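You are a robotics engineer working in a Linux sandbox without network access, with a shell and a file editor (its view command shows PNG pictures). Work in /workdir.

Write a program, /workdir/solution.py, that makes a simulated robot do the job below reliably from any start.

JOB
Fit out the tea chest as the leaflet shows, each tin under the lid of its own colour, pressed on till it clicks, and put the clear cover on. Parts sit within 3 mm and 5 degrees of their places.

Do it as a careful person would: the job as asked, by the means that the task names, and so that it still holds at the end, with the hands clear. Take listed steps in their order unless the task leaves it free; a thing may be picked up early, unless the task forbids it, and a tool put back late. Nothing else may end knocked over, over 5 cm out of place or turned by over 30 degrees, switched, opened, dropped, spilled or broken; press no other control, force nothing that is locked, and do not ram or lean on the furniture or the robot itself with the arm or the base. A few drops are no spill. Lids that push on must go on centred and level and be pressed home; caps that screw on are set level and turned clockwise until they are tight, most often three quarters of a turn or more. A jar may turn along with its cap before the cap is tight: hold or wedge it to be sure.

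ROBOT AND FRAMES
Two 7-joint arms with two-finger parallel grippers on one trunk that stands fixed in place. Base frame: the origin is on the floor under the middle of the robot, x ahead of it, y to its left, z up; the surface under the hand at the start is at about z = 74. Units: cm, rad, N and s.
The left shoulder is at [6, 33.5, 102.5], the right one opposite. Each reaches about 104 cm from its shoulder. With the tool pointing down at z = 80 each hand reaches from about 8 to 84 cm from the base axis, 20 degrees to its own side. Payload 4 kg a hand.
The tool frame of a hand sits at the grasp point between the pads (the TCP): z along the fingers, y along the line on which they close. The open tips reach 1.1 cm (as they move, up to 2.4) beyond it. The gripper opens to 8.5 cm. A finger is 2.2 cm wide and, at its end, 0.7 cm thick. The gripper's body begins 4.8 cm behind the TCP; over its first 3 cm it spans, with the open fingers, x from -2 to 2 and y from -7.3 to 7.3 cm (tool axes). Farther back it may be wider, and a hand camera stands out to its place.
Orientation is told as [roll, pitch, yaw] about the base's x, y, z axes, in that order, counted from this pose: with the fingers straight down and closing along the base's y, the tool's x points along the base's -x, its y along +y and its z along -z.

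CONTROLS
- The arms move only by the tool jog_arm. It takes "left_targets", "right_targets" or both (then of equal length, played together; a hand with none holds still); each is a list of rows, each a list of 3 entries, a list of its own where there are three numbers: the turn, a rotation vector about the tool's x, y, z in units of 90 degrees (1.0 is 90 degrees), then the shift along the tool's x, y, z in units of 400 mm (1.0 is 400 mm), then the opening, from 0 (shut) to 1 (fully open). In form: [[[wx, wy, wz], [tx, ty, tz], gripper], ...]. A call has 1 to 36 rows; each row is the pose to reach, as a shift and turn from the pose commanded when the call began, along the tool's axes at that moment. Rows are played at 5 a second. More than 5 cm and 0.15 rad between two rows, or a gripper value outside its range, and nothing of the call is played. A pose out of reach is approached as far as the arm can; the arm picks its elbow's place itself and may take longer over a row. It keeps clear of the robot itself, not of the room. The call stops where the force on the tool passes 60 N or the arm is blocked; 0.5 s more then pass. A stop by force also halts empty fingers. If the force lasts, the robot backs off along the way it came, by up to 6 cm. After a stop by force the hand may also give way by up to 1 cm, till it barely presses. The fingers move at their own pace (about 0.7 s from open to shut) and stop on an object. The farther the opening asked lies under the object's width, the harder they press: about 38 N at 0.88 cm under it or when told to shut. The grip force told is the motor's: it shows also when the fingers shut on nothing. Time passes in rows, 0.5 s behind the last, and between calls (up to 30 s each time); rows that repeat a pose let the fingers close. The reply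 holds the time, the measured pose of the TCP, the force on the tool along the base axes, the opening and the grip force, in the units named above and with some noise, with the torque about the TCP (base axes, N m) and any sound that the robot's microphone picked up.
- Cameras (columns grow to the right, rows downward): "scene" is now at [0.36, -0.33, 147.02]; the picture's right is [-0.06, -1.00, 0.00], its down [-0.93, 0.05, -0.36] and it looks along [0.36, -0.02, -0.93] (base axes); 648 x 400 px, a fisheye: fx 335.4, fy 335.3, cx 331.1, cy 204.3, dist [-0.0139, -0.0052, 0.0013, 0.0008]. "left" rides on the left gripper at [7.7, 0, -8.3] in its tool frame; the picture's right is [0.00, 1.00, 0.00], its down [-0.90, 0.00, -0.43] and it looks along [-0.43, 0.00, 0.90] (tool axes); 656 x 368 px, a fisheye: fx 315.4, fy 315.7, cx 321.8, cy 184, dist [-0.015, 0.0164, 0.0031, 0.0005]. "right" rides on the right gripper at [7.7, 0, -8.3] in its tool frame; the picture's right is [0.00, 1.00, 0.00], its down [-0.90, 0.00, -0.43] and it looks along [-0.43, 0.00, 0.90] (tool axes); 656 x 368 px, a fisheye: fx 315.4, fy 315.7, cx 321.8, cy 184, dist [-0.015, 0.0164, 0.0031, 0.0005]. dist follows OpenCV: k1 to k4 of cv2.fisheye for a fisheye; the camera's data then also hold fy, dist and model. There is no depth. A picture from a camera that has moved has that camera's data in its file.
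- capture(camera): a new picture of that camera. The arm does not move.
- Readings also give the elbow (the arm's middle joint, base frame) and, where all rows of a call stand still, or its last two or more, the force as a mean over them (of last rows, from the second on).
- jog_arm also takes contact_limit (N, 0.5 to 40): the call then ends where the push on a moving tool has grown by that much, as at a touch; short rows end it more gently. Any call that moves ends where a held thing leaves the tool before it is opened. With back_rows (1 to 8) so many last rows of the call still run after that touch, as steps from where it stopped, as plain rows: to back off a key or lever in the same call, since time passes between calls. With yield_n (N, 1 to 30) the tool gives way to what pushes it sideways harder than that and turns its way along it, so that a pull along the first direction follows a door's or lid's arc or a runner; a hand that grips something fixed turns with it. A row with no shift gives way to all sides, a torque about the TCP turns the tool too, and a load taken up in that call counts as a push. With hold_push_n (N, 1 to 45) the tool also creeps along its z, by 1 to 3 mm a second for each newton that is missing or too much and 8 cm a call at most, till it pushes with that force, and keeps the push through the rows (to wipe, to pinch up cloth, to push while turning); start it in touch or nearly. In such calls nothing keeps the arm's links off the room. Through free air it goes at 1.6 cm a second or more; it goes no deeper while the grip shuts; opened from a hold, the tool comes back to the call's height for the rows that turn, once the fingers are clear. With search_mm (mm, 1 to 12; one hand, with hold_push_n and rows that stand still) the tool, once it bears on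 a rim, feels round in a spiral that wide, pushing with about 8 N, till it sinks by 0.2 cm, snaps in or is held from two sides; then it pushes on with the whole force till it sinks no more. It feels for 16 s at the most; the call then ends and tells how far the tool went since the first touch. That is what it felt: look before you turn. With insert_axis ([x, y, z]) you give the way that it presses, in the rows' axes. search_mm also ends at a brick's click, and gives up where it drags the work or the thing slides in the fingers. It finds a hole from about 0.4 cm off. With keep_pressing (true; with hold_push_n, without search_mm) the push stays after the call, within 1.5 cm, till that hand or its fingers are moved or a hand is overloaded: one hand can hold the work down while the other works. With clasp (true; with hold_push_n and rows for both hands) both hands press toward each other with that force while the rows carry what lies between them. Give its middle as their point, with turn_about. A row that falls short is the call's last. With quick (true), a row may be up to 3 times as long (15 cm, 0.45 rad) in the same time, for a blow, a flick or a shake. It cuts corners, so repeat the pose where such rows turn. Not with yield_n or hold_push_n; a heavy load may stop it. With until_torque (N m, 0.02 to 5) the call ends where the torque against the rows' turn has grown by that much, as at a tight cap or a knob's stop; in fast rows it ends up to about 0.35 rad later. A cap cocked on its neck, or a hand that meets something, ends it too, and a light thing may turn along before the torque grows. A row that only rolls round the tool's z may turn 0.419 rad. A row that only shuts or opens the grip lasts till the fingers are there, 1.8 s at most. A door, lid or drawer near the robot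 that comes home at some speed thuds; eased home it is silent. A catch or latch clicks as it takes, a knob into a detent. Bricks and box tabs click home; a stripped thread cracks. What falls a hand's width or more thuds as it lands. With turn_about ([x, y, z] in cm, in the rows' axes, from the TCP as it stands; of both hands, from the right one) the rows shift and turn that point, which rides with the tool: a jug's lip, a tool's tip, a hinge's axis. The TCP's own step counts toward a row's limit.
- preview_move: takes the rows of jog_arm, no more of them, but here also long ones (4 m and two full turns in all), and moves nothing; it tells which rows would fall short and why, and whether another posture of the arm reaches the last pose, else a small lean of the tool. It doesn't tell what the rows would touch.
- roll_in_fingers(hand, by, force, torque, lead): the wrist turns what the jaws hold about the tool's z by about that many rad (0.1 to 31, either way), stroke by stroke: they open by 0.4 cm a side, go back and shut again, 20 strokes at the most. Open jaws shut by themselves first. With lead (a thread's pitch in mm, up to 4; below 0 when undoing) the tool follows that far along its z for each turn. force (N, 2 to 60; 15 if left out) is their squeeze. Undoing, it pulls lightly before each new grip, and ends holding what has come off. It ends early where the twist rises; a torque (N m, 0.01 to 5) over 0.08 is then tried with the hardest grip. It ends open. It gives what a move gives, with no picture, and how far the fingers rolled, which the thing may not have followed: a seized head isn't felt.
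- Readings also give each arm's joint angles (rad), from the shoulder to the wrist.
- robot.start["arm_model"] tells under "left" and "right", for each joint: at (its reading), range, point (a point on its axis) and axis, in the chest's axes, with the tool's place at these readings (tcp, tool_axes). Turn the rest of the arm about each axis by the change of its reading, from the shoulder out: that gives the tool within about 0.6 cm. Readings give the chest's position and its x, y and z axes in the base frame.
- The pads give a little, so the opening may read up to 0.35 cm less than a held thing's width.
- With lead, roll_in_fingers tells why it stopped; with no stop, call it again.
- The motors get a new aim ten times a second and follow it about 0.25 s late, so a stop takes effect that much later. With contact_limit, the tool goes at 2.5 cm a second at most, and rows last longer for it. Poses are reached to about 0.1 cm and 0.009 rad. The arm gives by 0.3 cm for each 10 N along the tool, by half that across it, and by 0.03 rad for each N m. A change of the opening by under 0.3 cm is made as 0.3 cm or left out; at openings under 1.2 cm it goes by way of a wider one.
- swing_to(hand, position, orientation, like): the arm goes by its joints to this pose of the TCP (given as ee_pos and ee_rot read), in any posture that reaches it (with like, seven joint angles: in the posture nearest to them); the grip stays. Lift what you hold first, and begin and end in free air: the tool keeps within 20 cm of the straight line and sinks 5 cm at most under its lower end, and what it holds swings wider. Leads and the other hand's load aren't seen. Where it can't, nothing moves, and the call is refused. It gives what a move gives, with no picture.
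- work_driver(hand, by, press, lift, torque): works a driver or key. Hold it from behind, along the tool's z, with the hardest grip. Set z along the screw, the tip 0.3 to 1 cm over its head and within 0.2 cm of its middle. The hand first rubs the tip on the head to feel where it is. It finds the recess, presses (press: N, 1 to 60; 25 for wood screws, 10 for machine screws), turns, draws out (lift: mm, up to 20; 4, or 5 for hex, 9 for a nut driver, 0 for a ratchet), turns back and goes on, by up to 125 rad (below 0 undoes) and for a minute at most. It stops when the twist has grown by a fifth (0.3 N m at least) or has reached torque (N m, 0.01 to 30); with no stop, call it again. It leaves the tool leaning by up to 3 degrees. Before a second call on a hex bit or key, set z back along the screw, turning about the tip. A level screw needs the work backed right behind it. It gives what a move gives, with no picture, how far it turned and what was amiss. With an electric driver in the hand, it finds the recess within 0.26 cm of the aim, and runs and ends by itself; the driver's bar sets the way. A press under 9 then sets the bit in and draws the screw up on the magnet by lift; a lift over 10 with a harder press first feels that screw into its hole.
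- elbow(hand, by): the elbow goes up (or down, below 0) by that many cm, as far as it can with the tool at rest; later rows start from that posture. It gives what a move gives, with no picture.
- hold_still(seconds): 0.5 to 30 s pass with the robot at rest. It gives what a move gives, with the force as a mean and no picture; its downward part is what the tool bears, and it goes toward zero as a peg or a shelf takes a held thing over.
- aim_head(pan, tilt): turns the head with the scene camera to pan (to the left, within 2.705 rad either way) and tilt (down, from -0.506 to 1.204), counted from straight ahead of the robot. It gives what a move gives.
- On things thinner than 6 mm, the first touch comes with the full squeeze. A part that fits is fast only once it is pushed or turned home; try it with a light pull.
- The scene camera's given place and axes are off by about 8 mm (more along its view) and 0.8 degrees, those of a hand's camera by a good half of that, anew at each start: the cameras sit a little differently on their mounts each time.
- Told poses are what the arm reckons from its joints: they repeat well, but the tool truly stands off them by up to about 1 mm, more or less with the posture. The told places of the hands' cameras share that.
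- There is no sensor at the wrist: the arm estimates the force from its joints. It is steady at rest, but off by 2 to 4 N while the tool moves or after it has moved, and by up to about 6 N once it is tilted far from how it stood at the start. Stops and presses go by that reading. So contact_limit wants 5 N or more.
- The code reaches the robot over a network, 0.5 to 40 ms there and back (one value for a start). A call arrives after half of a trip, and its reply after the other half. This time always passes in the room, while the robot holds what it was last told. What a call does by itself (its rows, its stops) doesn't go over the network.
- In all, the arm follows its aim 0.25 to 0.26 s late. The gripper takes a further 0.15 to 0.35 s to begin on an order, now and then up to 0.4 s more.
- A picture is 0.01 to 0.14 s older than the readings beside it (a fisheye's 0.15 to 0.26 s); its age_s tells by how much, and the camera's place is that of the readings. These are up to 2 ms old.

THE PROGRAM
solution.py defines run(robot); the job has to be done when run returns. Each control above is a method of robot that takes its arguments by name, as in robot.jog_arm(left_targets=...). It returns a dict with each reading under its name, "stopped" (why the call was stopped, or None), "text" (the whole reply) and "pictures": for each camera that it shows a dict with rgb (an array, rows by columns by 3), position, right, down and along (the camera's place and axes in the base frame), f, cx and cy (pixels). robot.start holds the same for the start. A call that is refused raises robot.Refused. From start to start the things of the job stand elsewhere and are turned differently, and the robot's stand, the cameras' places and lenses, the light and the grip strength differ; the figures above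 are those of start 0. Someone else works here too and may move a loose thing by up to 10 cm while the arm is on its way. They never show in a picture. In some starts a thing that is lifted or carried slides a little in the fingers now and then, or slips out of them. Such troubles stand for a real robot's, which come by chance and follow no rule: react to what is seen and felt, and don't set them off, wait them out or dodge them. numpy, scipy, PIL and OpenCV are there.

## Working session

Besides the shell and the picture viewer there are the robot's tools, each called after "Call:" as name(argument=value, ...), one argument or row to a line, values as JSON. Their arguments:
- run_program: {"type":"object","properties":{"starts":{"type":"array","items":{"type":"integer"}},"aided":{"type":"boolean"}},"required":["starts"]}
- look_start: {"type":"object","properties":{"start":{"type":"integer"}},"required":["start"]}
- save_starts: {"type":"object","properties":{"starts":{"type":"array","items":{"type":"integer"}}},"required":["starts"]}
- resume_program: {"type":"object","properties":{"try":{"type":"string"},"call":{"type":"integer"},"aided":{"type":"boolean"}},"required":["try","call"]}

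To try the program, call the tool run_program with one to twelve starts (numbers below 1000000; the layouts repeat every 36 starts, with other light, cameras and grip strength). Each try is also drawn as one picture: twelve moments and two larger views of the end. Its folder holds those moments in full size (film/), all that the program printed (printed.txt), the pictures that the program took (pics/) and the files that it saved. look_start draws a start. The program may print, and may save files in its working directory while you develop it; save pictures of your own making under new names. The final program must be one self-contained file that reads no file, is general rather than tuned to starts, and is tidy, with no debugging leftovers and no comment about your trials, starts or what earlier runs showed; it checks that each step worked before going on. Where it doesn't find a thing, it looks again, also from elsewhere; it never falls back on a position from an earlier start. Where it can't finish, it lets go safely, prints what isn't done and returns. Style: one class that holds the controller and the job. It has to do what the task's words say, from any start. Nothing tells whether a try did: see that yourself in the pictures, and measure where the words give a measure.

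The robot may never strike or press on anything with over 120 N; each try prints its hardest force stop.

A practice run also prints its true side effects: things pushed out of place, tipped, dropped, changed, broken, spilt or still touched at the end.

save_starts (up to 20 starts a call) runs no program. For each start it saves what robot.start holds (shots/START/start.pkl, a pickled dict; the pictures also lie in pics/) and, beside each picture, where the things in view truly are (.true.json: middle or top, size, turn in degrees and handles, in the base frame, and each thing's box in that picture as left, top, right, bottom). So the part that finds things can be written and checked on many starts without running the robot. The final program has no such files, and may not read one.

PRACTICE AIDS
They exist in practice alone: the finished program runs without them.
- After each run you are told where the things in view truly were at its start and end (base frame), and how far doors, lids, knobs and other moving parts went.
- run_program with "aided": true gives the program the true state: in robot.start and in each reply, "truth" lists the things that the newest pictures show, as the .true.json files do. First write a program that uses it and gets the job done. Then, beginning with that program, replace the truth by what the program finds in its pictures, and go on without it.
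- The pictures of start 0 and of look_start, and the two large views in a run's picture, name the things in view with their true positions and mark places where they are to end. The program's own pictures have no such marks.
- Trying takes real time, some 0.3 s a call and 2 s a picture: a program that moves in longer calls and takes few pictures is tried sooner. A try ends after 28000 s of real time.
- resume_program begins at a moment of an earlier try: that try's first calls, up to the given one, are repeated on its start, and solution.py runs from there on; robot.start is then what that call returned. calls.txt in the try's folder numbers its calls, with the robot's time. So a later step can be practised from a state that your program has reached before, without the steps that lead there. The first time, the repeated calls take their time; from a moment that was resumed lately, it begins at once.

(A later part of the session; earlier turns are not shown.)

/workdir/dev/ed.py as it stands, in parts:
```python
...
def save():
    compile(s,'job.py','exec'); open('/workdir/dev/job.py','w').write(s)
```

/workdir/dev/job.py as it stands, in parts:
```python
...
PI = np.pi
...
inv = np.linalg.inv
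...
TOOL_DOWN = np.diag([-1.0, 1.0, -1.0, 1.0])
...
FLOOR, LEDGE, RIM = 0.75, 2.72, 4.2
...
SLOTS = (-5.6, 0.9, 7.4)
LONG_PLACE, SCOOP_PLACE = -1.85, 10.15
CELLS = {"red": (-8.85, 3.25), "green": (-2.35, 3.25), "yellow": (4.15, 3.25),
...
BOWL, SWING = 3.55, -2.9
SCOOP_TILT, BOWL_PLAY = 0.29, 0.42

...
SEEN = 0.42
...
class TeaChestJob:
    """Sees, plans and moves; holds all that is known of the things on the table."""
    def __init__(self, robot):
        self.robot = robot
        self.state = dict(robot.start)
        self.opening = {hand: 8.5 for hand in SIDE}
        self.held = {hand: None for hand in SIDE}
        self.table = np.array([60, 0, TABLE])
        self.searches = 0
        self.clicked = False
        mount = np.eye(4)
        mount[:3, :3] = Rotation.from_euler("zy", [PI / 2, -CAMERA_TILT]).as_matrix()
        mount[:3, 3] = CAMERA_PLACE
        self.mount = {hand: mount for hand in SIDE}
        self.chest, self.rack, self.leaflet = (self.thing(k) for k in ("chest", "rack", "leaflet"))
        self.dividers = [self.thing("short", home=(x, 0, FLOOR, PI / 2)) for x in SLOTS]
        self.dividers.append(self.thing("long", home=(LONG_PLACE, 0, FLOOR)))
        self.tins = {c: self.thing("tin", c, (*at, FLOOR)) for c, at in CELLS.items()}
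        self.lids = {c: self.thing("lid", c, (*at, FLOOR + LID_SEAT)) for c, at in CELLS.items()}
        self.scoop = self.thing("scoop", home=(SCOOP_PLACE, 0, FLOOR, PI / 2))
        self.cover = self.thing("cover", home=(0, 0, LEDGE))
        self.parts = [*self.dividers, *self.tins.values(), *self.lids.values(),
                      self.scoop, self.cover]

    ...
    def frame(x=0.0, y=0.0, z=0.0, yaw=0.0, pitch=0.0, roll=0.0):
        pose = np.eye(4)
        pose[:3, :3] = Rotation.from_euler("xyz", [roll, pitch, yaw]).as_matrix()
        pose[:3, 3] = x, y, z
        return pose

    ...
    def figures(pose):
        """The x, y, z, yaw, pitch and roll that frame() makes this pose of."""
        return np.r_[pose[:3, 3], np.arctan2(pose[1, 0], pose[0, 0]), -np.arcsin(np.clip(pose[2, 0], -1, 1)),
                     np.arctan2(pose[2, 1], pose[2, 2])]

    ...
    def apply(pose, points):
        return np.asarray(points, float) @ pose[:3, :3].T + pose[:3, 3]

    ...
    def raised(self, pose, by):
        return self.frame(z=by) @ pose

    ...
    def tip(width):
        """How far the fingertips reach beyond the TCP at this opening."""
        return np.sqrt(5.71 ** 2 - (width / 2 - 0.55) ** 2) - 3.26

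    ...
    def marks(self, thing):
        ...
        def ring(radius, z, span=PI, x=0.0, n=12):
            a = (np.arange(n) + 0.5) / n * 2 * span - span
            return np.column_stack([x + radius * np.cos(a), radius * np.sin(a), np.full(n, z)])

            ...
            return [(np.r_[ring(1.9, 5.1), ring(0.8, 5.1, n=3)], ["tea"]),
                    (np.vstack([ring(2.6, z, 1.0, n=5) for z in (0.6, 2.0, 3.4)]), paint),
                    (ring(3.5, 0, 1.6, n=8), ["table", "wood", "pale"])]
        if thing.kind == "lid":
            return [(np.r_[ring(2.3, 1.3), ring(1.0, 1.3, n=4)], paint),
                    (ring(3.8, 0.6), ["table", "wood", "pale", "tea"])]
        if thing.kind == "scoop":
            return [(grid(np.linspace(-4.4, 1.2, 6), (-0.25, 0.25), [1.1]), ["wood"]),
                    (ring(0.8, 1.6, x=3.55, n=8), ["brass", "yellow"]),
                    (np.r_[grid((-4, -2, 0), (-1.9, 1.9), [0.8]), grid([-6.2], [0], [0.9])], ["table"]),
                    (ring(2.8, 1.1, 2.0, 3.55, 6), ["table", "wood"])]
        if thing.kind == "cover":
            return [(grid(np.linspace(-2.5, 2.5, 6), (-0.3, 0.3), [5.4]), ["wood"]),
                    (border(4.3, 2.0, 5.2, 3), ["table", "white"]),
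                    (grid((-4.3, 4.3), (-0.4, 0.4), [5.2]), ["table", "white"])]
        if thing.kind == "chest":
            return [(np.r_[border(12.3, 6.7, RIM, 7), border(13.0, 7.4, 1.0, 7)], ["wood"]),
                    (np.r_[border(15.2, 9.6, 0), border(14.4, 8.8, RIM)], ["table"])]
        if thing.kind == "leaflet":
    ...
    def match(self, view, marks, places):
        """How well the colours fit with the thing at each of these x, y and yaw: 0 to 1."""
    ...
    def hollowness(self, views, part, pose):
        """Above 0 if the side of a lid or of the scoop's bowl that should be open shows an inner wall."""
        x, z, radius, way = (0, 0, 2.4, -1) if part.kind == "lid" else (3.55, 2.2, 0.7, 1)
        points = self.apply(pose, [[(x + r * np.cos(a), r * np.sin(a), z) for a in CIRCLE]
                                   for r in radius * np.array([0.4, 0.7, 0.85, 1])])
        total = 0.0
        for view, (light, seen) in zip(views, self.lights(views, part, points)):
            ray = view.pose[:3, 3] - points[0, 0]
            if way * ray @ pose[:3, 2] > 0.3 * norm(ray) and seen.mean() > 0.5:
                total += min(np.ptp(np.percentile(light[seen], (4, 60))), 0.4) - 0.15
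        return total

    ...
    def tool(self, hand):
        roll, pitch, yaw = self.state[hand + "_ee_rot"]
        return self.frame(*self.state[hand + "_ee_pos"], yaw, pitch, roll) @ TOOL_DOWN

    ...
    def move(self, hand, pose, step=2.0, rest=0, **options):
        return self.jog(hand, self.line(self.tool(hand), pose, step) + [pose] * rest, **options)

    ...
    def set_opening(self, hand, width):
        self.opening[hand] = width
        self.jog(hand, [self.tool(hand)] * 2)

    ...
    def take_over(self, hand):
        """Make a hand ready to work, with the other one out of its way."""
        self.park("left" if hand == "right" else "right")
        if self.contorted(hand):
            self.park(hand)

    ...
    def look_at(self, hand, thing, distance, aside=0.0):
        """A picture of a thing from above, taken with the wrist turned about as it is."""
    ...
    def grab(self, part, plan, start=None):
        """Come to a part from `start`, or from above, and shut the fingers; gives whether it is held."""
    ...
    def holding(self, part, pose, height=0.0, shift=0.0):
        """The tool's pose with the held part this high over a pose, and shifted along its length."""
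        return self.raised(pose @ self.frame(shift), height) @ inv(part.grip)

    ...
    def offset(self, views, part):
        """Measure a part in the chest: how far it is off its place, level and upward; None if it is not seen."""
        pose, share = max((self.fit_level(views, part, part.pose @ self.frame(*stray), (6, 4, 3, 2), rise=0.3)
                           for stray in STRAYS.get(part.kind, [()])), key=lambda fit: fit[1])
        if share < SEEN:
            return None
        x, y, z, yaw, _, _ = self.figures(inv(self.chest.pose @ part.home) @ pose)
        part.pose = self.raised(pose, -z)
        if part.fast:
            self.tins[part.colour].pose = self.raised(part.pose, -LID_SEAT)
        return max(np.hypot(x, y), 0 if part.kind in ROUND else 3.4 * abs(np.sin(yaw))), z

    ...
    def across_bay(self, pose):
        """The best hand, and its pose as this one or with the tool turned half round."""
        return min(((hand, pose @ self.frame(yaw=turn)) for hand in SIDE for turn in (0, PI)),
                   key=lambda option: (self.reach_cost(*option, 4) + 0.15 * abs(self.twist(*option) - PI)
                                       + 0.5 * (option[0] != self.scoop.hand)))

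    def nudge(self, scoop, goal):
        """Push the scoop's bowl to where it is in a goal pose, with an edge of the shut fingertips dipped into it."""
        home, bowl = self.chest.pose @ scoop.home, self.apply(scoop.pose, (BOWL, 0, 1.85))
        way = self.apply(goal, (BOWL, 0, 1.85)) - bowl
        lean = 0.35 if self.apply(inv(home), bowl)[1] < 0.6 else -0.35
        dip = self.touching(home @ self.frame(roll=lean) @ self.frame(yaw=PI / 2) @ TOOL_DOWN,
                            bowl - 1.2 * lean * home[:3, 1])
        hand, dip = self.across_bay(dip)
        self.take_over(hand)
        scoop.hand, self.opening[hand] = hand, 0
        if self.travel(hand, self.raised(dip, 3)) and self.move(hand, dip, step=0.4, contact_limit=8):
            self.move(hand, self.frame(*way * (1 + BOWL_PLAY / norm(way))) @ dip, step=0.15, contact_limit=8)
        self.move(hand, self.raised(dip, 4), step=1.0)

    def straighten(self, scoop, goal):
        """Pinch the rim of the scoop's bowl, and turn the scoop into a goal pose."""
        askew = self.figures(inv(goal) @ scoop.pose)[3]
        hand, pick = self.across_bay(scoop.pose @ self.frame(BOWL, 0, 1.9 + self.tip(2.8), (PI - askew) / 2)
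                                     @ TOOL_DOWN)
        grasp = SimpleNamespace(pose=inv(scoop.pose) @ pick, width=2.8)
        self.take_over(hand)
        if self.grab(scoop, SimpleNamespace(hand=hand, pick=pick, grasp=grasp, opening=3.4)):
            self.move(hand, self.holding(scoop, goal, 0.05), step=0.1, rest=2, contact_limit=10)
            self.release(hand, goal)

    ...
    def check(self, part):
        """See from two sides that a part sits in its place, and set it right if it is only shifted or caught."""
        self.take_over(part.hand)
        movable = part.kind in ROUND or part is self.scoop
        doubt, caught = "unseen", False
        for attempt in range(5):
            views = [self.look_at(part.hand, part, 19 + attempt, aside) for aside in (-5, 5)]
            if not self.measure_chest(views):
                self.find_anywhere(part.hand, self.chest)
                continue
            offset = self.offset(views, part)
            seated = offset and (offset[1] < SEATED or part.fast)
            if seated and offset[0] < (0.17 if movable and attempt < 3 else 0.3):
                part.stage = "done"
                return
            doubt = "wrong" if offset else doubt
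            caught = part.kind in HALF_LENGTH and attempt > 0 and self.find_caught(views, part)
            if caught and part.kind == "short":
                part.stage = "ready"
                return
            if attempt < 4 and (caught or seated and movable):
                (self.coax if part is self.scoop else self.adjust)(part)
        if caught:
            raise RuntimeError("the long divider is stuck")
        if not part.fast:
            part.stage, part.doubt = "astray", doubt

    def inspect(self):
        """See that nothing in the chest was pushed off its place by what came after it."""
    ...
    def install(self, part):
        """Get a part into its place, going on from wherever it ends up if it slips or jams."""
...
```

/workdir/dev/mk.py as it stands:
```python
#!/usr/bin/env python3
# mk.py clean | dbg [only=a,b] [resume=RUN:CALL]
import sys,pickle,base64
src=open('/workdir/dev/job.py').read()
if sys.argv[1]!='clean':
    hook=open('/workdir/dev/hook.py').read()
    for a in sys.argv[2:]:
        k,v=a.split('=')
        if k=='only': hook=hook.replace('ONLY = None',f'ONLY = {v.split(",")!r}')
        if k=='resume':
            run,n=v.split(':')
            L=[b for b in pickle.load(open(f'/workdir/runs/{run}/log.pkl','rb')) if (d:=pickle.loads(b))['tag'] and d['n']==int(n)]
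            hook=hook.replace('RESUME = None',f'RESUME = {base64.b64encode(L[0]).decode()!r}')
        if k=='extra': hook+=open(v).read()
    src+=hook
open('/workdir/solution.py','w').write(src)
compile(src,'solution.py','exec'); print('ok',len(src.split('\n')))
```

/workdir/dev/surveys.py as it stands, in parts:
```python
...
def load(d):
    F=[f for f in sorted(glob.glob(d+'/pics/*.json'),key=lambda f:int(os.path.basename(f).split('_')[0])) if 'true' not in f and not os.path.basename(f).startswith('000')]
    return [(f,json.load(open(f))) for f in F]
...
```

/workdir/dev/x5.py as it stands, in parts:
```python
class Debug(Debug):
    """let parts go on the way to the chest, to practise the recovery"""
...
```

```bash
cd /workdir/dev; python3 - <<'E'
import sys; sys.path.insert(0,'/workdir/dev'); import ed; from ed import *
rep("ring(0.8, 1.6, x=3.55, n=8)","ring(0.8, 1.6, x=BOWL, n=8)")
rep("ring(2.8, 1.1, 2.0, 3.55, 6)","ring(2.8, 1.1, 2.0, BOWL, 6)")
rep("(3.55, 2.2, 0.7, 1)","(BOWL, 2.2, 0.7, 1)")
rep("        if share < SEEN:\n            return None\n        x, y, z, yaw","        if share < SEEN + 0.08 * (part is self.scoop):\n            return None\n        x, y, z, yaw")
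save()
E
cat > x8.py <<'E'


def _true(J, tag):
    J.look_at(J.scoop.hand, J.scoop, 21)
    T = J.robot.truth; ch = [t for t in T if t['name'] == 'tea chest'][0]; sc = [t for t in T if t['name'] == 'tea scoop'][0]
    f = J.figures(J.chest.pose); pose = J.frame(*ch['centre'][:2], 0, f[3]); p = J.apply(inv(pose), sc['centre'])
    print("TRUE %s %+.2f %+.2f %+.1f  z %.1f chest %s call %d" % (tag, p[0] - 10.15, p[1], (sc['yaw'] - np.degrees(f[3]) + 180) % 360 - 180, p[2], ch['centre'], J.robot.n))
    J.scoop.pose = J.frame(sc['centre'][0], sc['centre'][1], 74.75, np.radians(sc['yaw'] + 90))

def _run(self):
    sc = self.scoop
    self.install(sc)
    _true(self, "fixed")
    for bowl, end, x in ((0, 0.35, 0), (0, -0.5, 0.2), (0.8, 1.2, -0.7), (0.9, -0.5, 0.8), (-0.1, 1.2, 0.9), (0.3, 0.1, -0.5)):
        home = self.chest.pose @ sc.home
        self.nudge(sc, home @ self.frame(-1.0)); _true(self, "  front")
        goal = home @ self.frame(-0.8, (bowl * 0.5 + end) / 2, 0, (bowl * 0.5 - end) / 7.1)
        self.straighten(sc, goal); _true(self, "  turned")
        self.nudge(sc, home @ self.frame(x, bowl)); _true(self, "spoilt")
        sc.pose, sc.stage = home, "placed"
        self.install(sc)
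        _true(self, "fixed")
    self.inspect()
Debug.run = _run
E
cd ..; python3 dev/mk.py dbg resume=041_start67:393 extra=/workdir/dev/x8.py
```

```text
ok 2060
```

Call:
resume_program(
  try="041_start67",
  call=393,
  aided=true,
)

```text
start 67: the program ran to its end; ended at 1424 s after 373 calls; force stops 0; side effects: none; picture: runs/047_start67/film.png
truly, at the start (base frame, cm): tea chest middle [53.2, -5.8, 76.1], turned -92.0 degrees; short divider middle [68.4, 22.9, 77.5], turned -72.0 degrees; short divider middle [71.2, 23.8, 77.5], turned -72.0 degrees; short divider middle [74.1, 24.8, 77.5], turned -72.0 degrees; long divider middle [76.9, 25.7, 77.5], turned -72.0 degrees; red tea tin middle [68.3, 4.5, 76.6], turned -101.0 degrees; green tea tin middle [38.7, -1.4, 76.6], turned 85.0 degrees; yellow tea tin middle [41.1, 28.0, 76.6], turned -64.0 degrees; blue tea tin middle [52.5, 35.5, 76.6], turned 91.0 degrees; white tea tin middle [47.4, 15.7, 76.6], turned -101.0 degrees; purple tea tin middle [57.6, 20.8, 76.6], turned 86.0 degrees; tea scoop middle [65.8, -7.2, 75.1], turned 1.0 degrees; clear chest cover middle [81.3, -45.4, 77.0], turned 14.0 degrees; red tin lid middle [57.4, -56.4, 74.6], turned 33.0 degrees; green tin lid middle [61.0, -47.6, 74.6], turned -15.0 degrees; yellow tin lid middle [68.1, -20.9, 74.6], turned -81.0 degrees
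truly, at the end (base frame, cm): tea chest middle [53.2, -5.8, 76.1], turned -92.0 degrees; short divider middle [53.4, -0.2, 76.4], turned 178.0 degrees; short divider middle [53.1, -6.7, 76.4], turned 178.0 degrees; short divider middle [52.8, -13.1, 76.4], turned 178.0 degrees; long divider middle [53.2, -3.9, 76.4], turned -92.0 degrees; red tea tin middle [56.9, 2.9, 77.3], turned -101.0 degrees; green tea tin middle [56.7, -3.5, 77.3], turned 73.0 degrees; yellow tea tin middle [56.3, -10.1, 77.3], turned -87.0 degrees; blue tea tin middle [50.3, 3.2, 77.3], turned 47.0 degrees; white tea tin middle [50.1, -3.2, 77.3], turned -111.0 degrees; purple tea tin middle [49.9, -9.9, 77.3], turned 57.0 degrees; tea scoop middle [52.7, -16.1, 75.8], turned -94.0 degrees; clear chest cover middle [81.3, -45.4, 77.0], turned 14.0 degrees; red tin lid middle [56.9, 2.9, 79.6], turned 91.0 degrees; green tin lid middle [56.7, -3.5, 79.6], turned 27.0 degrees; yellow tin lid middle [56.3, -10.1, 79.6], turned -65.0 degrees
1.02 +1.1  z 75.8 chest [53.2, -5.8, 76.1] call 720
TRUE   turned -0.11 -0.94 +0.1  z 75.8 chest [53.2, -5.8, 76.1] call 729
TRUE spoilt -0.11 -0.84 +1.1  z 75.8 chest [53.2, -5.8, 76.1] call 736
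TRUE fixed +0.16 -0.14 -2.0  z 75.8 chest [53.2, -5.8, 76.1] call 758
calls 766 cpu 98 robot time 1424.2
```

```bash
cd /workdir; grep -E "TRUE|offset|!!|MISSED|Trace|Error|===" runs/047_start67/log.txt | cut -c1-170 
```

```text
=== scoop (call 393)
    offset scoop 0.49,+0.12 (9.91 0.17 0.75 | 81.7 -0.0 0.0)
    offset scoop 0.76,+0.01 (9.94 -0.73 0.75 | 82.8 -0.0 0.0)
    offset scoop 0.81,+0.08 (10.29 -0.79 0.75 | 93.7 -0.0 0.0)
    offset scoop 0.78,+0.08 (10.05 -0.77 0.75 | 89.2 -0.0 0.0)
    offset scoop 0.11,+0.02 (10.20 -0.09 0.75 | 88.6 -0.0 0.0)
TRUE fixed +0.06 -0.24 -2.0  z 75.8 chest [53.2, -5.8, 76.1] call 438
TRUE   front +0.09 -0.94 -2.0  z 75.8 chest [53.2, -5.8, 76.1] call 444
TRUE   turned -0.21 -0.95 -3.0  z 75.8 chest [53.2, -5.8, 76.1] call 453
TRUE spoilt -0.04 -0.24 -4.0  z 75.8 chest [53.2, -5.8, 76.1] call 460
=== scoop (call 460)
    offset scoop 0.21,+0.01 (10.10 -0.13 0.75 | 86.4 -0.0 0.0)
    offset scoop 0.21,+0.00 (10.10 -0.11 0.75 | 86.5 -0.0 0.0)
    offset scoop 0.20,-0.03 (10.10 -0.10 0.75 | 86.6 -0.0 0.0)
    offset scoop 0.19,+0.05 (10.13 -0.10 0.75 | 86.7 -0.0 0.0)
TRUE fixed -0.03 -0.24 -3.9  z 75.8 chest [53.2, -5.8, 76.1] call 490
TRUE   front -0.01 -0.93 -3.9  z 75.8 chest [53.2, -5.8, 76.1] call 496
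TRUE   turned +0.39 -0.92 +8.1  z 75.8 chest [53.2, -5.8, 76.1] call 505
TRUE spoilt +0.46 -0.02 +4.1  z 75.8 chest [53.2, -5.8, 76.1] call 512
=== scoop (call 512)
    offset scoop 0.48,+0.03 (10.62 0.10 0.75 | 94.3 -0.0 0.0)
    offset scoop 1.04,+0.02 (10.61 -0.93 0.75 | 93.7 -0.0 0.0)
    offset scoop 0.76,+0.08 (10.17 -0.76 0.75 | 90.3 -0.0 0.0)
    offset scoop 0.14,+0.01 (10.26 -0.08 0.75 | 90.1 -0.0 0.0)
TRUE fixed +0.06 -0.24 +0.0  z 75.8 chest [53.2, -5.8, 76.1] call 546
TRUE   front +0.19 -0.93 -1.0  z 75.8 chest [53.2, -5.8, 76.1] call 552
TRUE   turned -0.91 -0.87 -9.0  z 75.8 chest [53.2, -5.8, 76.1] call 561
TRUE spoilt -0.91 -0.87 -8.0  z 75.8 chest [53.2, -5.8, 76.1] call 568
=== scoop (call 568)
    offset scoop 1.16,+0.03 (9.29 -0.78 0.75 | 82.4 -0.0 0.0)
    offset scoop 0.80,+0.03 (10.27 -0.79 0.75 | 93.4 -0.0 0.0)
    offset scoop 0.21,+0.01 (10.36 -0.04 0.75 | 89.3 -0.0 0.0)
    offset scoop 0.23,-0.00 (10.37 -0.03 0.75 | 89.7 -0.0 0.0)
TRUE fixed +0.16 -0.14 -1.0  z 75.8 chest [53.2, -5.8, 76.1] call 602
TRUE   front +0.29 -0.94 +0.0  z 75.8 chest [53.2, -5.8, 76.1] call 608
TRUE   turned +0.09 -0.94 +11.0  z 75.8 chest [53.2, -5.8, 76.1] call 617
TRUE spoilt -0.06 +0.55 +8.0  z 75.8 chest [53.2, -5.8, 76.1] call 624
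=== scoop (call 624)
    offset scoop 0.63,+0.05 (10.10 0.63 0.75 | 98.2 -0.0 0.0)
    offset scoop 1.03,+0.00 (10.69 -0.87 0.75 | 94.8 -0.0 0.0)
    offset scoop 0.79,+0.02 (10.07 -0.79 0.75 | 89.3 -0.0 0.0)
    offset scoop 0.13,-0.02 (10.19 -0.07 0.75 | 87.8 -0.0 0.0)
TRUE fixed +0.06 -0.24 -3.0  z 75.8 chest [53.2, -5.8, 76.1] call 658
TRUE   front +0.09 -1.04 -2.0  z 75.8 chest [53.2, -5.8, 76.1] call 664
TRUE   turned -0.81 -0.87 -13.0  z 75.8 chest [53.2, -5.8, 76.1] call 673
TRUE spoilt -0.27 +0.85 -10.0  z 75.8 chest [53.2, -5.8, 76.1] call 680
=== scoop (call 680)
    offset scoop 0.97,+0.07 (9.86 0.93 0.75 | 81.1 -0.0 0.0)
    offset scoop 0.80,+0.05 (10.09 -0.80 0.75 | 84.9 -0.0 0.0)
    offset scoop 0.78,+0.05 (10.20 -0.78 0.75 | 92.0 -0.0 0.0)
    offset scoop 0.19,-0.02 (10.33 -0.07 0.75 | 90.0 -0.0 0.0)
TRUE fixed +0.16 -0.23 -0.9  z 75.8 chest [53.2, -5.8, 76.1] call 714
TRUE   front +0.29 -1.02 +1.1  z 75.8 chest [53.2, -5.8, 76.1] call 720
TRUE   turned -0.11 -0.94 +0.1  z 75.8 chest [53.2, -5.8, 76.1] call 729
TRUE spoilt -0.11 -0.84 +1.1  z 75.8 chest [53.2, -5.8, 76.1] call 736
=== scoop (call 736)
    offset scoop 0.66,-0.04 (10.05 -0.65 0.75 | 91.0 -0.0 0.0)
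    offset scoop 0.18,-0.03 (10.18 -0.05 0.75 | 86.9 -0.0 0.0)
    offset scoop 0.17,-0.05 (10.32 0.01 0.75 | 88.8 -0.0 0.0)
TRUE fixed +0.16 -0.14 -2.0  z 75.8 chest [53.2, -5.8, 76.1] call 758
=== inspect (call 758)
    offset red lid 0.08,+0.01 (-8.85 3.33 4.85 | -45.0 -0.0 0.0)
    offset green lid 0.15,+0.04 (-2.43 3.38 4.85 | -45.0 -0.0 0.0)
    offset yellow lid 0.04,+0.05 (4.19 3.26 4.85 | -45.0 -0.0 0.0)
    offset blue lid 0.03,+0.01 (-8.83 -3.28 4.85 | -135.0 -0.0 0.0)
    offset white lid 0.13,+0.05 (-2.42 -3.15 4.85 | -45.0 -0.0 0.0)
    offset purple lid 0.13,+0.04 (4.24 -3.15 4.85 | -45.0 -0.0 0.0)
    offset scoop 0.19,-0.02 (10.34 0.01 0.75 | 89.0 -0.0 0.0)
```

```bash
cd /workdir/dev; python3 - <<'E'
import sys; sys.path.insert(0,'/workdir/dev'); import ed; from ed import *
rep("SCOOP_TILT, BOWL_PLAY = 0.29, 0.42","SCOOP_TILT, BOWL_PLAY = 0.29, 0.5")
rep("bowl)[1] < 0.6 else -0.35","bowl)[1] < 0.4 else -0.35")
rep("bowl - 1.2 * lean * home[:3, 1])","bowl - 0.55 * lean * home[:3, 1])")
rep("""        askew = self.figures(inv(goal) @ scoop.pose)[3]
        hand, pick = self.across_bay(scoop.pose @ self.frame(BOWL, 0, 1.9 + self.tip(2.8), (PI - askew) / 2)
                                     @ TOOL_DOWN)
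""","""        off_wall = max(0, self.figures(inv(scoop.pose) @ goal)[3] - 0.12)
        hand, pick = self.across_bay(scoop.pose @ self.frame(BOWL, 0, 1.9 + self.tip(2.8), PI / 2 + off_wall)
                                     @ TOOL_DOWN)
""")
rep("""        doubt, caught = "unseen", False
        for attempt in range(5):
            views = [self.look_at(part.hand, part, 19 + attempt, aside) for aside in (-5, 5)]
""","""        doubt, caught, last = "unseen", False, 7 if part is self.scoop else 4
        for attempt in range(last + 1):
            views = [self.look_at(part.hand, part, 19 + attempt % 5, aside) for aside in (-5, 5)]
""")
rep("(0.17 if movable and attempt < 3 else 0.3)","(0.17 if movable and attempt < last - 1 else 0.3)")
rep("if attempt < 4 and (caught or seated and movable):","if attempt < last and (caught or seated and movable):")
save()
E
python3 - <<'E'
from off import *
import re
D=[]
for d in sorted(glob.glob('/workdir/runs/0*')):
    if os.path.basename(d)[:3] not in('023','024','025','029','030','034','035','037','039','041') or not os.path.exists(d+'/log.pkl'): continue
    txt=open(d+'/log.txt').read().split('\n'); L={l['n']:l for l in map(pickle.loads,pickle.load(open(d+'/log.pkl','rb'))) if l['tag']=='look'}
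    n=None
    for l in txt:
        m=re.match(r'  \[(\d+)\] look \w+ \((\w+)',l)
        if m: n=int(m.group(1)); who=m.group(2)
        m=re.match(r'    offset scoop [\d.]+,\S+ \((\S+) (\S+) \S+ \| (\S+)',l)
        if m and who=='look_at':
            T=L[n]['truth']; ch=[t for t in T if t['name']=='tea chest']; sc=[t for t in T if t['name']=='tea scoop']
            if ch and sc:
                J=TeaChestJob.__new__(TeaChestJob); f=J.figures(L[n]['job']['chest'].pose); p=J.apply(inv(J.frame(*ch[0]['centre'][:2],0,f[3])),sc[0]['centre'])
                D.append((float(m.group(1))-10.15,float(m.group(2)),p[0]-10.15,p[1]))
            break
D=np.array(D); D=D[np.abs(D).max(1)<0.5]; np.set_printoptions(precision=3)
print(len(D),'measured',D[:,:2].mean(0),D[:,:2].std(0),'true',D[:,2:].mean(0),D[:,2:].std(0),'diff sd',(D[:,:2]-D[:,2:]).std(0))
E
cat ../start0/pics/000_scene.json | head -c 1500; ls ../start0/pics ../shots/0/pics; python3 -c "
import json;d=json.load(open('/workdir/shots/0/pics/000_scene.true.json'));print(str(d)[:1800])"
```

```text
80 measured [ 0.02  -0.027] [0.069 0.059] true [ 0.013 -0.09 ] [0.078 0.074] diff sd [0.043 0.055]
{"position": [0.36, -0.33, 147.02], "right": [-0.0558, -0.9984, 0.0], "down": [-0.9306, 0.052, -0.3624], "along": [0.3618, -0.0202, -0.932], "f": 335.4, "cx": 331.1, "cy": 204.3, "fy": 335.3, "dist": [-0.0139, -0.0052, 0.0013, 0.0008], "model": "fisheye", "age_s": 0.228}../shots/0/pics:
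000_left.json
000_left.png
000_left.true.json
000_right.json
000_right.png
000_right.true.json
000_scene.json
000_scene.png
000_scene.true.json

../start0/pics:
000_left.json
000_left.png
000_right.json
000_right.png
000_scene.json
000_scene.png
{'time_s': 0.0, 'things': [{'name': 'tea chest', 'centre': [50.7, 1.6, 76.1], 'size': [27.3, 16.1, 4.2], 'yaw': -79.0, 'tilt': 0, 'foot_top_z': [74.0, 78.2], 'box': [252, 91, 371, 168]}, {'name': 'short divider', 'centre': [61.6, 26.9, 77.5], 'size': [13.1, 0.5, 3.4], 'yaw': -91.0, 'tilt': 0, 'foot_top_z': [75.8, 79.2], 'box': [195, 91, 243, 105]}, {'name': 'short divider', 'centre': [64.6, 26.8, 77.5], 'size': [13.1, 0.5, 3.4], 'yaw': -91.0, 'tilt': 0, 'foot_top_z': [75.8, 79.2], 'box': [197, 83, 243, 97]}, {'name': 'short divider', 'centre': [67.6, 26.8, 77.5], 'size': [13.1, 0.5, 3.4], 'yaw': -91.0, 'tilt': 0, 'foot_top_z': [75.8, 79.2], 'box': [199, 75, 245, 89]}, {'name': 'long divider', 'centre': [70.6, 26.7, 77.5], 'size': [20.6, 0.5, 3.4], 'yaw': -91.0, 'tilt': 0, 'foot_top_z': [75.8, 79.2], 'box': [188, 67, 259, 84]}, {'name': 'red tea tin', 'centre': [56.4, 53.4, 76.6], 'size': [5.2, 5.2, 5.2], 'yaw': -93.0, 'tilt': 0, 'foot_top_z': [74.0, 79.2], 'box': [124, 112, 148, 139]}, {'name': 'green tea tin', 'centre': [30.5, 16.1, 76.6], 'size': [5.2, 5.2, 5.2], 'yaw': 10.0, 'tilt': 0, 'foot_top_z': [74.0, 79.2], 'box': [236, 185, 263, 215]}, {'name': 'yellow tea tin', 'centre': [28.3, 40.9, 76.6], 'size': [5.2, 5.2, 5.2], 'yaw': 19.0, 'tilt': 0, 'foot_top_z': [74.0, 79.2], 'box': [141, 200, 168, 228]}, {'name': 'blue tea tin', 'centre': [50.2, 34.6, 76.6], 'size': [5.2, 5.2, 5.2], 'yaw': -108.0, 'tilt': 0, 'foot_top_z': [74.0, 79.2], 'box': [175, 122, 201, 150]}, {'name': 'white tea tin', 'centre': [54.9, 22.3, 76.6], 'size':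 [5.2, 5.2, 5.2], 'yaw': 67.0, 'tilt': 0, 'foot_top_z': [74.0, 79.2], 'box': [221, 104, 245, 131]}, {'name': 'purple tea tin', 'centre': [56.4, 44.7, 76.6], 'size': [5.2, 5.2, 5.2], 'yaw': 112.0, 'tilt': 0, 'foot_top_z': [74.0, 79.2], 'box': [14
```

```bash
cd /workdir/dev; python3 - <<'E'
import sys; sys.path.insert(0,'/workdir/dev'); import ed; from ed import *
rep("LONG_PLACE, SCOOP_PLACE = -1.85, 10.15","LONG_PLACE, SCOOP_PLACE = -1.85, (10.15, 0.06)")
rep("home=(SCOOP_PLACE, 0, FLOOR, PI / 2)","home=(*SCOOP_PLACE, FLOOR, PI / 2)")
save()
s=open('x8.py').read()
s=s.replace("    sc = self.scoop\n","    sc = self.scoop; sc.home = self.frame(*SCOOP_PLACE, FLOOR, PI / 2)\n")
open('x8.py','w').write(s)
E
grep -n SCOOP_PLACE job.py; grep -n "=== scoop" ../runs/041_start71/log.txt; bash sum.sh 041_start71 041_start62 041_start64 041_start70 041_start63 041_start33 041_start27; cd ..; grep -A22 "=== scoop" runs/041_start71/log.txt | grep -v fit | cut -c1-150
```

```text
37:LONG_PLACE, SCOOP_PLACE = -1.85, (10.15, 0.06)
134:        self.scoop = self.thing("scoop", home=(*SCOOP_PLACE, FLOOR, PI / 2))
859:=== scoop (call 358)
#### 041_start71
   MISSED blue tin call 175
   LOST scoop call 371 at (77.39 7.25 89.39 | -114.9 -28.0 -167.0)
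   FOUND scoop call 379 tilt 0 (77.31 3.20 74.00 | -96.5 -0.0 -0.0) err[ 0.01 -0.2   0.  ] 0.5deg
  short@27 L6 PD1 .02; yellow tin@139 L5 PD1 .11; blue tin@167 L6 .09; white lid@306 L6 .21/.11; scoop@358 L13 .19/.13; inspect@404 L8 .05/.10/.11/.13/.11/.07/.18/.09
#### 041_start62
   LOST yellow tin call 135 at (58.73 -3.58 92.39 | -43.7 0.1 179.9)
   FOUND yellow tin call 144 tilt 90 (58.21 -6.04 76.58 | -141.6 90.0 -0.0) err[-0.13 -0.05 -0.02] truetilt 90
   FETCH right cost 0.9 w5.05 o7.4 g0.0 z[ 0.25  0.49 -0.84]
   FOUND yellow tin call 161 tilt 0 (43.54 16.93 74.00 | -3.4 0.0 0.0) err[0.04 0.03 0.  ]
   LOST purple tin call 217 at (46.88 30.02 92.42 | -15.2 0.1 -179.8)
   FOUND purple tin call 225 tilt 0 (45.33 34.72 74.00 | 29.4 0.0 -0.0) err[-0.07  0.02  0.  ]
  yellow tin@127 L13 PD1 .03; purple tin@209 L9 .09; inspect@378 L8 .00/.10/.06/.09/.06/.10/.07/.08
#### 041_start64
   MISSED white tin call 161
  white tin@155 L6 .15; inspect@334 L8 .15/.04/.06/.16/.10/.15/.12/.16
#### 041_start70
   LOST red tin call 100 at (45.97 32.58 92.37 | 48.6 -0.0 179.6)
   FOUND red tin call 108 tilt 0 (45.37 39.62 74.00 | 41.3 0.0 0.0) err[-0.03  0.12  0.  ]
  red tin@92 L9 .04; yellow tin@140 L5 PD1 .09; scoop@337 L5 PD1 .14; inspect@364 L8 .08/.08/.05/.09/.04/.16/.13/.12
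#### 041_start63
   MISSED green lid call 232
  short@61 L6 PD1 .05; green lid@224 L6 .17; scoop@334 L5 .11; inspect@356 L8 .05/.16/.07/.02/.10/.10/.13/.05
#### 041_start33
  inspect@324 L8 .17/.15/.12/.04/.06/.01/.10/.04
#### 041_start27
  inspect@332 L8 .15/.03/.10/.08/.12/.15/.14/.08
=== scoop (call 358)
    plan scoop right cost 10.4 pick (77.99 5.50 77.38 | -117.9 28.6 0.0)
  [359] t648 approach>travel 13  R [79.46  8.9  83.89] [0.0, 0.498, -2.058] F[-1.2, 1.0, -0.2] w8.51 g0.0
  [360] look right (approach)
    search scoop 0.22 (74.26 5.59 74.00 | -167.0 -0.0 0.0) err[-2.54  3.19  0.  ] -58.0deg
  [361] t650 look_at>travel 8  R [75.08 -0.02 93.36] [0.0, 0.449, -2.063] F[-1.8, 0.7, 0.8] w8.51 g0.1
  [362] look right (look_at)
    search scoop 0.91 (76.58 1.83 74.00 | -109.1 -0.0 0.0) err[-0.22 -0.57  0.  ] -0.1deg
    plan scoop left cost 10.9 pick (77.80 6.67 77.53 | 64.7 28.0 -13.0)
  [363] t656 park>travel 21  R [ 41.11 -51.09  96.88] [0.0, 0.005, -3.14] F[0.3, 0.8, 1.5] w8.51 g0.0
  [364] t661 approach>travel 21  L [76.26  2.94 85.46] [-0.228, 0.487, 1.13] F[0.8, 1.6, -0.3] w8.51 g0.1
  [365] look left (approach)
    search scoop 0.93 (77.10 2.75 74.00 | -107.9 -0.0 0.0) err[0.3  0.35 0.  ] 1.1deg
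    plan scoop left cost 10.9 pick (78.01 7.24 77.53 | 65.0 28.0 -13.0)
  [366] t664 grab>travel 7  L [78.05  7.2  80.38] [-0.227, 0.49, 1.136] F[0.0, 0.8, -0.4] w2.97 g0.0
  [367] t666 grab>move 6 {'contact_limit': 10} L [77.96  7.24 77.52] [-0.225, 0.49, 1.136] F[0.9, 1.2, -0.9] w2.97 g0.1
  [368] t667 grab>set_opening 2  L [78.01  7.26 77.65] [-0.227, 0.49, 1.136] F[1.4, 0.9, 1.5] w1.25 g39.0
  [369] t668 pick>move 3  L [77.96  7.28 79.57] [-0.225, 0.488, 1.136] F[0.3, 2.2, -0.7] w1.25 g39.7
  [370] t670 line_up>travel 26  L [77.94  7.2  85.36] [-0.225, 0.491, 1.136] F[2.4, -0.6, -1.9] w0.17 g0.1  !! stopped in row 4 (left hand): the held 
  [371] t671 holds>move 3  L [77.39  7.25 89.39] [-0.227, 0.489, 1.136] F[1.8, -0.2, -0.7] w0.17 g0.0
LOST scoop call 371 at (77.39 7.25 89.39 | -114.9 -28.0 -167.0)
```

```bash
cd /workdir; awk '/=== scoop/,/=== cover/' runs/041_start71/log.txt | grep -E "look.*line_up|lower"| cut -c1-150; cat > dev/x9.py <<'E'


def _true(J, tag):
    J.look_at(J.scoop.hand, J.chest, 26)
    T = J.robot.truth; ch = [t for t in T if t['name'] == 'tea chest'][0]; sc = [t for t in T if t['name'] == 'tea scoop']
    if not sc: print("TRUE", tag, "unseen"); return
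    sc = sc[0]
    f = J.figures(J.chest.pose); pose = J.frame(*ch['centre'][:2], 0, f[3]); p = J.apply(inv(pose), sc['centre'])
    print("TRUE %s %+.2f %+.2f %+.1f  z %.1f tilt %s chest %s call %d" % (tag, p[0] - 10.15, p[1], (sc['yaw'] - np.degrees(f[3]) + 180) % 360 - 180, p[2], sc['tilt'], ch['centre'], J.robot.n))
    if abs(p[2] - 75.85) < 0.1: J.scoop.pose = J.frame(sc['centre'][0], sc['centre'][1], 74.75, np.radians(sc['yaw'] + 90))

def _run(self):
    sc = self.scoop; sc.home = self.frame(*SCOOP_PLACE, FLOOR, PI / 2); self.current = sc
    rng = np.random.default_rng(3)
    hand = sc.hand
    for k in range(7):
        home = self.chest.pose @ sc.home
        if k:
            self.nudge(sc, home @ self.frame(-1.0)); _true(self, "  front")
            hand, pick = self.across_bay(sc.pose @ self.frame(BOWL, 0, 1.9 + self.tip(2.8), PI / 2) @ TOOL_DOWN)
            self.take_over(hand)
            if not self.grab(sc, SimpleNamespace(hand=hand, pick=pick, grasp=SimpleNamespace(pose=inv(sc.pose) @ pick, width=2.8), opening=3.4)): break
            self.move(hand, self.raised(self.tool(hand), 5.5), step=0.7)
            self.move(hand, self.holding(sc, home @ self.frame(rng.uniform(-.7, .7), rng.uniform(-.2, .8), rng.uniform(4, 7), rng.uniform(-.1, .1), 0, rng.uniform(-.15, .15))), step=0.7, rest=2)
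        self.set_opening(hand, sc.grasp.width + 1.5)
        self.held[hand] = None; sc.pose, sc.stage = home, "placed"
        _true(self, "dropped")
        sc.pose = home
        self.install(sc)
        _true(self, "fixed")
    self.inspect()
Debug.run = _run
E
```

```text
  [388] look left (line_up)
  [389] t718 lower>move 3  L [ 59.6  -17.75  84.88] [-0.004, 0.199, 3.122] F[0.3, -0.4, -1.8] w1.25 g36.0
  [390] t721 place>lower 11 {'contact_limit': 8} L [ 59.54 -17.76  80.81] [0.003, 0.199, 3.116] F[1.5, 1.2, -0.3] w1.25 g36.4
```

```bash
cd /workdir; python3 dev/mk.py dbg resume=041_start71:388 extra=/workdir/dev/x9.py
```

```text
ok 2068
```

Call:
resume_program(
  try="041_start71",
  call=388,
  aided=true,
)

```text
start 71: the program ran to its end; ended at 2402 s after 640 calls; force stops 0; side effects: none; picture: runs/048_start71/film.png
truly, at the start (base frame, cm): tea chest middle [63.3, -7.6, 76.1], turned -91.0 degrees; short divider middle [70.5, 25.3, 77.5], turned -92.0 degrees; short divider middle [73.5, 25.2, 77.5], turned -92.0 degrees; short divider middle [76.5, 25.1, 77.5], turned -92.0 degrees; long divider middle [79.5, 24.9, 77.5], turned -92.0 degrees; red tea tin middle [61.7, 20.7, 76.6], turned 55.0 degrees; green tea tin middle [44.4, 5.1, 76.6], turned 58.0 degrees; yellow tea tin middle [94.5, 29.0, 76.6], turned 150.0 degrees; blue tea tin middle [50.7, 23.6, 76.6], turned 124.0 degrees; white tea tin middle [49.0, 39.1, 76.6], turned -9.0 degrees; purple tea tin middle [57.4, 46.6, 76.6], turned -150.0 degrees; tea scoop middle [76.8, 2.4, 75.1], turned 161.0 degrees; clear chest cover middle [77.9, -37.4, 77.0], turned -91.0 degrees; red tin lid middle [55.6, -44.6, 74.6], turned 83.0 degrees; green tin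 lid middle [64.5, -39.6, 74.6], turned -148.0 degrees; yellow tin lid middle [39.4, -37.9, 74.6], turned -72.0 degrees
truly, at the end (base frame, cm): tea chest middle [63.0, -9.1, 76.1], turned -94.0 degrees; short divider middle [63.4, -3.5, 76.4], turned 176.0 degrees; short divider middle [62.9, -10.0, 76.4], turned 176.0 degrees; short divider middle [62.4, -16.4, 76.4], turned 176.0 degrees; long divider middle [63.1, -7.2, 76.4], turned -94.0 degrees; red tea tin middle [66.9, -0.3, 77.3], turned 50.0 degrees; green tea tin middle [66.4, -6.8, 77.3], turned 41.0 degrees; yellow tea tin middle [66.0, -13.3, 77.3], turned 34.0 degrees; blue tea tin middle [60.5, 0.1, 77.3], turned 96.0 degrees; white tea tin middle [59.9, -6.5, 77.3], turned -54.0 degrees; purple tea tin middle [59.4, -12.9, 77.3], turned 155.0 degrees; tea scoop middle [62.5, -18.9, 75.8], turned -89.0 degrees; clear chest cover middle [77.9, -37.4, 77.0], turned -91.0 degrees; red tin lid middle [66.9, -0.3, 79.6], turned 125.0 degrees; green tin lid middle [66.4, -6.8, 79.7], turned -126.0 degrees; yellow tin lid middle [66.0, -13.3, 79.6], turned -53.0 degrees
, 76.1] call 468
TRUE   front +0.17 -0.97 +2.3  z 75.8 tilt 0 chest [63.3, -7.6, 76.1] call 474
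TRUE dropped -0.25 +0.33 +5.3  z 75.8 tilt 0 chest [63.3, -7.6, 76.1] call 483
Traceback (most recent call last):
RuntimeError: the scoop could not be put in its place
calls 1028 cpu 731 robot time 2401.7
```

```bash
cd /workdir; grep -E "TRUE|offset|!!|MISSED|Trace|Error|===|FOUND|FETCH|SHOVE" runs/048_start71/log.txt | cut -c1-170 
```

```text
TRUE dropped -0.02 -1.16 +0.4  z 75.8 tilt 0 chest [63.3, -7.6, 76.1] call 391
=== scoop (call 391)
    offset scoop 1.17,-0.01 (10.14 -1.11 0.75 | 90.1 -0.0 0.0)
    offset scoop 0.07,-0.08 (10.09 0.02 0.75 | 89.2 -0.0 0.0)
TRUE fixed -0.05 -0.05 -0.6  z 75.8 tilt 0 chest [63.3, -7.6, 76.1] call 406
TRUE   front -0.02 -0.95 -1.6  z 75.8 tilt 0 chest [63.3, -7.6, 76.1] call 412
TRUE dropped -0.05 +0.05 +4.4  z 75.8 tilt 0 chest [63.3, -7.6, 76.1] call 421
=== scoop (call 421)
    offset scoop 0.28,+0.03 (10.10 0.11 0.75 | 94.7 -0.0 0.0)
    offset scoop 0.20,+0.00 (10.20 0.06 0.75 | 93.4 -0.0 0.0)
    offset scoop 0.19,-0.04 (10.20 0.07 0.75 | 93.1 -0.0 0.0)
    offset scoop 0.17,+0.01 (10.24 0.05 0.75 | 92.9 -0.0 0.0)
    offset scoop 0.17,-0.01 (10.23 0.04 0.75 | 92.9 -0.0 0.0)
    offset scoop 0.17,+0.04 (10.23 0.04 0.75 | 92.8 -0.0 0.0)
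TRUE fixed +0.15 +0.03 +3.3  z 75.8 tilt 0 chest [63.3, -7.6, 76.1] call 468
TRUE   front +0.17 -0.97 +2.3  z 75.8 tilt 0 chest [63.3, -7.6, 76.1] call 474
TRUE dropped -0.25 +0.33 +5.3  z 75.8 tilt 0 chest [63.3, -7.6, 76.1] call 483
=== scoop (call 483)
    offset scoop 0.46,+0.06 (9.80 0.36 0.75 | 95.3 -0.0 0.0)
    offset scoop 0.48,+0.01 (9.79 0.37 0.75 | 95.2 -0.0 0.0)
  [498] t927 nudge>move 9 {'contact_limit': 8} R [ 66.57 -18.03  79.35] [0.0, -0.347, -1.597] F[-1.8, 2.9, 3.0] w0.0 g24.7  !! stopped in row 9 (right hand): touch
    offset scoop 0.45,+0.02 (9.81 0.35 0.75 | 95.1 -0.0 0.0)
    offset scoop 0.45,+0.11 (9.79 0.34 0.75 | 95.0 -0.0 0.0)
    offset scoop 0.45,-0.01 (9.82 0.36 0.75 | 94.9 -0.0 0.0)
    offset scoop 0.45,+0.05 (9.80 0.34 0.75 | 94.9 -0.0 0.0)
    offset scoop 0.46,+0.02 (9.79 0.35 0.75 | 95.0 -0.0 0.0)
    offset scoop 0.45,-0.01 (9.81 0.35 0.75 | 94.8 -0.0 0.0)
   FOUND scoop call 564 tilt 35 (62.26 -19.51 77.09 | 3.1 29.4 -20.7) err[ 0.24 -0.2   2.18] 2.1deg
   FETCH right cost 5.9 w1.2 o3.6 g2.5 z[-0.   -0.06 -1.  ]
   MISSED scoop call 569
   FOUND scoop call 590 tilt 35 (62.27 -19.61 77.14 | 4.1 29.1 -21.2) err[ 0.24 -0.28  2.24] 3.1deg
   FETCH right cost 5.5 w1.2 o3.6 g2.7 z[ 0.07 -0.31 -0.95]
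   MISSED scoop call 595
   FOUND scoop call 616 tilt 25 (62.29 -19.60 76.31 | 5.6 18.3 -17.9) err[ 0.08 -0.34  1.5 ] 4.6deg
   SHOVE right cost 6.7 from [ 64.39 -19.5   81.04] z[ 0.33  0.08 -0.94] by [-4.5  0. ]
   FOUND scoop call 641 tilt 43 (62.35 -19.41 77.49 | 0.5 35.2 -26.0) err[ 0.42 -0.02  2.49] -0.5deg
   FETCH right cost 6.1 w1.2 o3.6 g2.2 z[-0.38  0.06 -0.93]
   MISSED scoop call 646
   FOUND scoop call 667 tilt 35 (62.24 -19.06 77.34 | 3.2 34.7 -0.2) err[ 0.36 -0.12  2.45] 2.2deg
   FETCH right cost 4.1 w1.2 o3.6 g2.5 z[-0.34 -0.02 -0.94]
   MISSED scoop call 672
   FOUND scoop call 693 tilt 42 (62.37 -19.51 77.67 | 3.1 36.0 -23.0) err[ 0.44 -0.15  2.69] 2.1deg
   SHOVE right cost 1.9 from [ 64.36 -19.24  82.73] z[ 0.  0. -1.] by [-5.5  0. ]
   FOUND scoop call 718 tilt 30 (62.16 -18.79 77.03 | 3.7 28.2 11.9) err[ 0.18 -0.08  2.18] 2.7deg
   FETCH right cost 6.3 w1.2 o3.6 g2.7 z[ 0.03  0.18 -0.98]
   MISSED scoop call 723
   FOUND scoop call 744 tilt 37 (62.31 -19.64 77.22 | 5.2 30.2 -22.0) err[ 0.28 -0.28  2.3 ] 4.2deg
   FETCH left cost 5.3 w1.2 o3.6 g2.7 z[ 0.06 -0.32 -0.95]
   MISSED scoop call 749
   FOUND scoop call 771 tilt 39 (62.36 -19.55 77.48 | 3.8 33.9 -20.5) err[ 0.41 -0.23  2.54] 2.8deg
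   SHOVE right cost 1.9 from [ 64.25 -19.38  82.49] z[ 0.  0. -1.] by [-5.5  0. ]
   FOUND scoop call 796 tilt 19 (62.22 -19.19 76.08 | 9.3 16.2 9.4) err[ 0.04 -0.42  1.32] 8.3deg
   FETCH right cost 21.2 w1.2 o3.6 g1.8 z[-0.01 -0.09 -1.  ]
  [798] t1736 grab>move 11 {'contact_limit': 10} R [ 62.61 -18.84  80.63] [0.091, -0.023, -3.021] F[-1.5, 2.1, 4.5] w3.6 g0.0  !! stopped in row 10 (right hand): touch
   MISSED scoop call 799
   FOUND scoop call 820 tilt 40 (62.29 -19.50 77.47 | 3.0 34.4 -21.8) err[ 0.35 -0.16  2.51] 2.0deg
   FETCH left cost 5.7 w1.2 o3.6 g2.6 z[-0.02 -0.32 -0.95]
   MISSED scoop call 825
   FOUND scoop call 847 tilt 24 (62.26 -19.73 76.17 | 5.8 16.9 -16.6) err[ 0.03 -0.48  1.38] 4.8deg
   SHOVE right cost 7.8 from [ 62.12 -21.63  81.05] z[ 0.  0. -1.] by [-3.46  2.  ]
   FOUND scoop call 872 tilt 26 (62.15 -18.94 76.60 | 5.5 24.4 8.7) err[ 0.11 -0.16  1.79] 4.5deg
   FETCH right cost 8.0 w1.2 o2.4 g2.2 z[-0.16 -0.12 -0.98]
   MISSED scoop call 877
   FOUND scoop call 898 tilt 17 (62.35 -19.38 75.49 | 3.2 8.6 -14.8) err[-0.01 -0.19  0.74] 2.2deg
   FETCH right cost 22.8 w1.2 o2.4 g2.2 z[-0.38 -0.27 -0.88]
  [900] t2038 grab>move 10 {'contact_limit': 10} R [ 60.22 -18.34  80.42] [0.274, -0.402, 3.128] F[-1.5, 2.6, 1.8] w2.38 g0.0  !! stopped in row 9 (right hand): touch
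   MISSED scoop call 901
   FOUND scoop call 922 tilt 35 (62.31 -19.70 76.96 | 5.9 27.9 -21.4) err[ 0.24 -0.35  2.07] 4.9deg
   SHOVE right cost 1.9 from [ 64.59 -19.52  81.79] z[ 0.  0. -1.] by [-5.5  0. ]
   FOUND scoop call 947 tilt 41 (62.32 -19.46 77.51 | 1.8 33.5 -24.6) err[ 0.36 -0.09  2.55] 0.8deg
   FETCH right cost 6.1 w1.2 o3.6 g2.6 z[-0.01 -0.36 -0.93]
   MISSED scoop call 952
   FOUND scoop call 973 tilt 27 (62.20 -18.98 76.72 | 6.6 23.4 13.0) err[ 0.16 -0.28  1.9 ] 5.6deg
   FETCH right cost 8.6 w1.2 o3.6 g2.7 z[ 0.1   0.21 -0.97]
   MISSED scoop call 978
   FOUND scoop call 999 tilt 37 (62.27 -19.54 77.33 | 3.7 31.9 -19.0) err[ 0.3  -0.25  2.41] 2.7deg
   SHOVE right cost 2.4 from [ 64.06 -19.41  82.29] z[ 0.  0. -1.] by [-5.5  0. ]
   FOUND scoop call 1024 tilt 8 (62.50 -18.76 75.04 | -4.1 2.4 -7.4) err[0.06 0.28 0.33] -5.1deg
   FETCH right cost 21.2 w1.2 o2.4 g1.8 z[-0.05 -0.13 -0.99]
  [1027] t2401 grab>move 11 {'contact_limit': 10} R [ 62.96 -18.1   80.72] [-0.129, 0.038, -0.068] F[-2.8, 1.7, 2.2] w2.41 g0.1  !! stopped in row 8 (right hand): touch
   MISSED scoop call 1028
Traceback (most recent call last):
RuntimeError: the scoop could not be put in its place
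```

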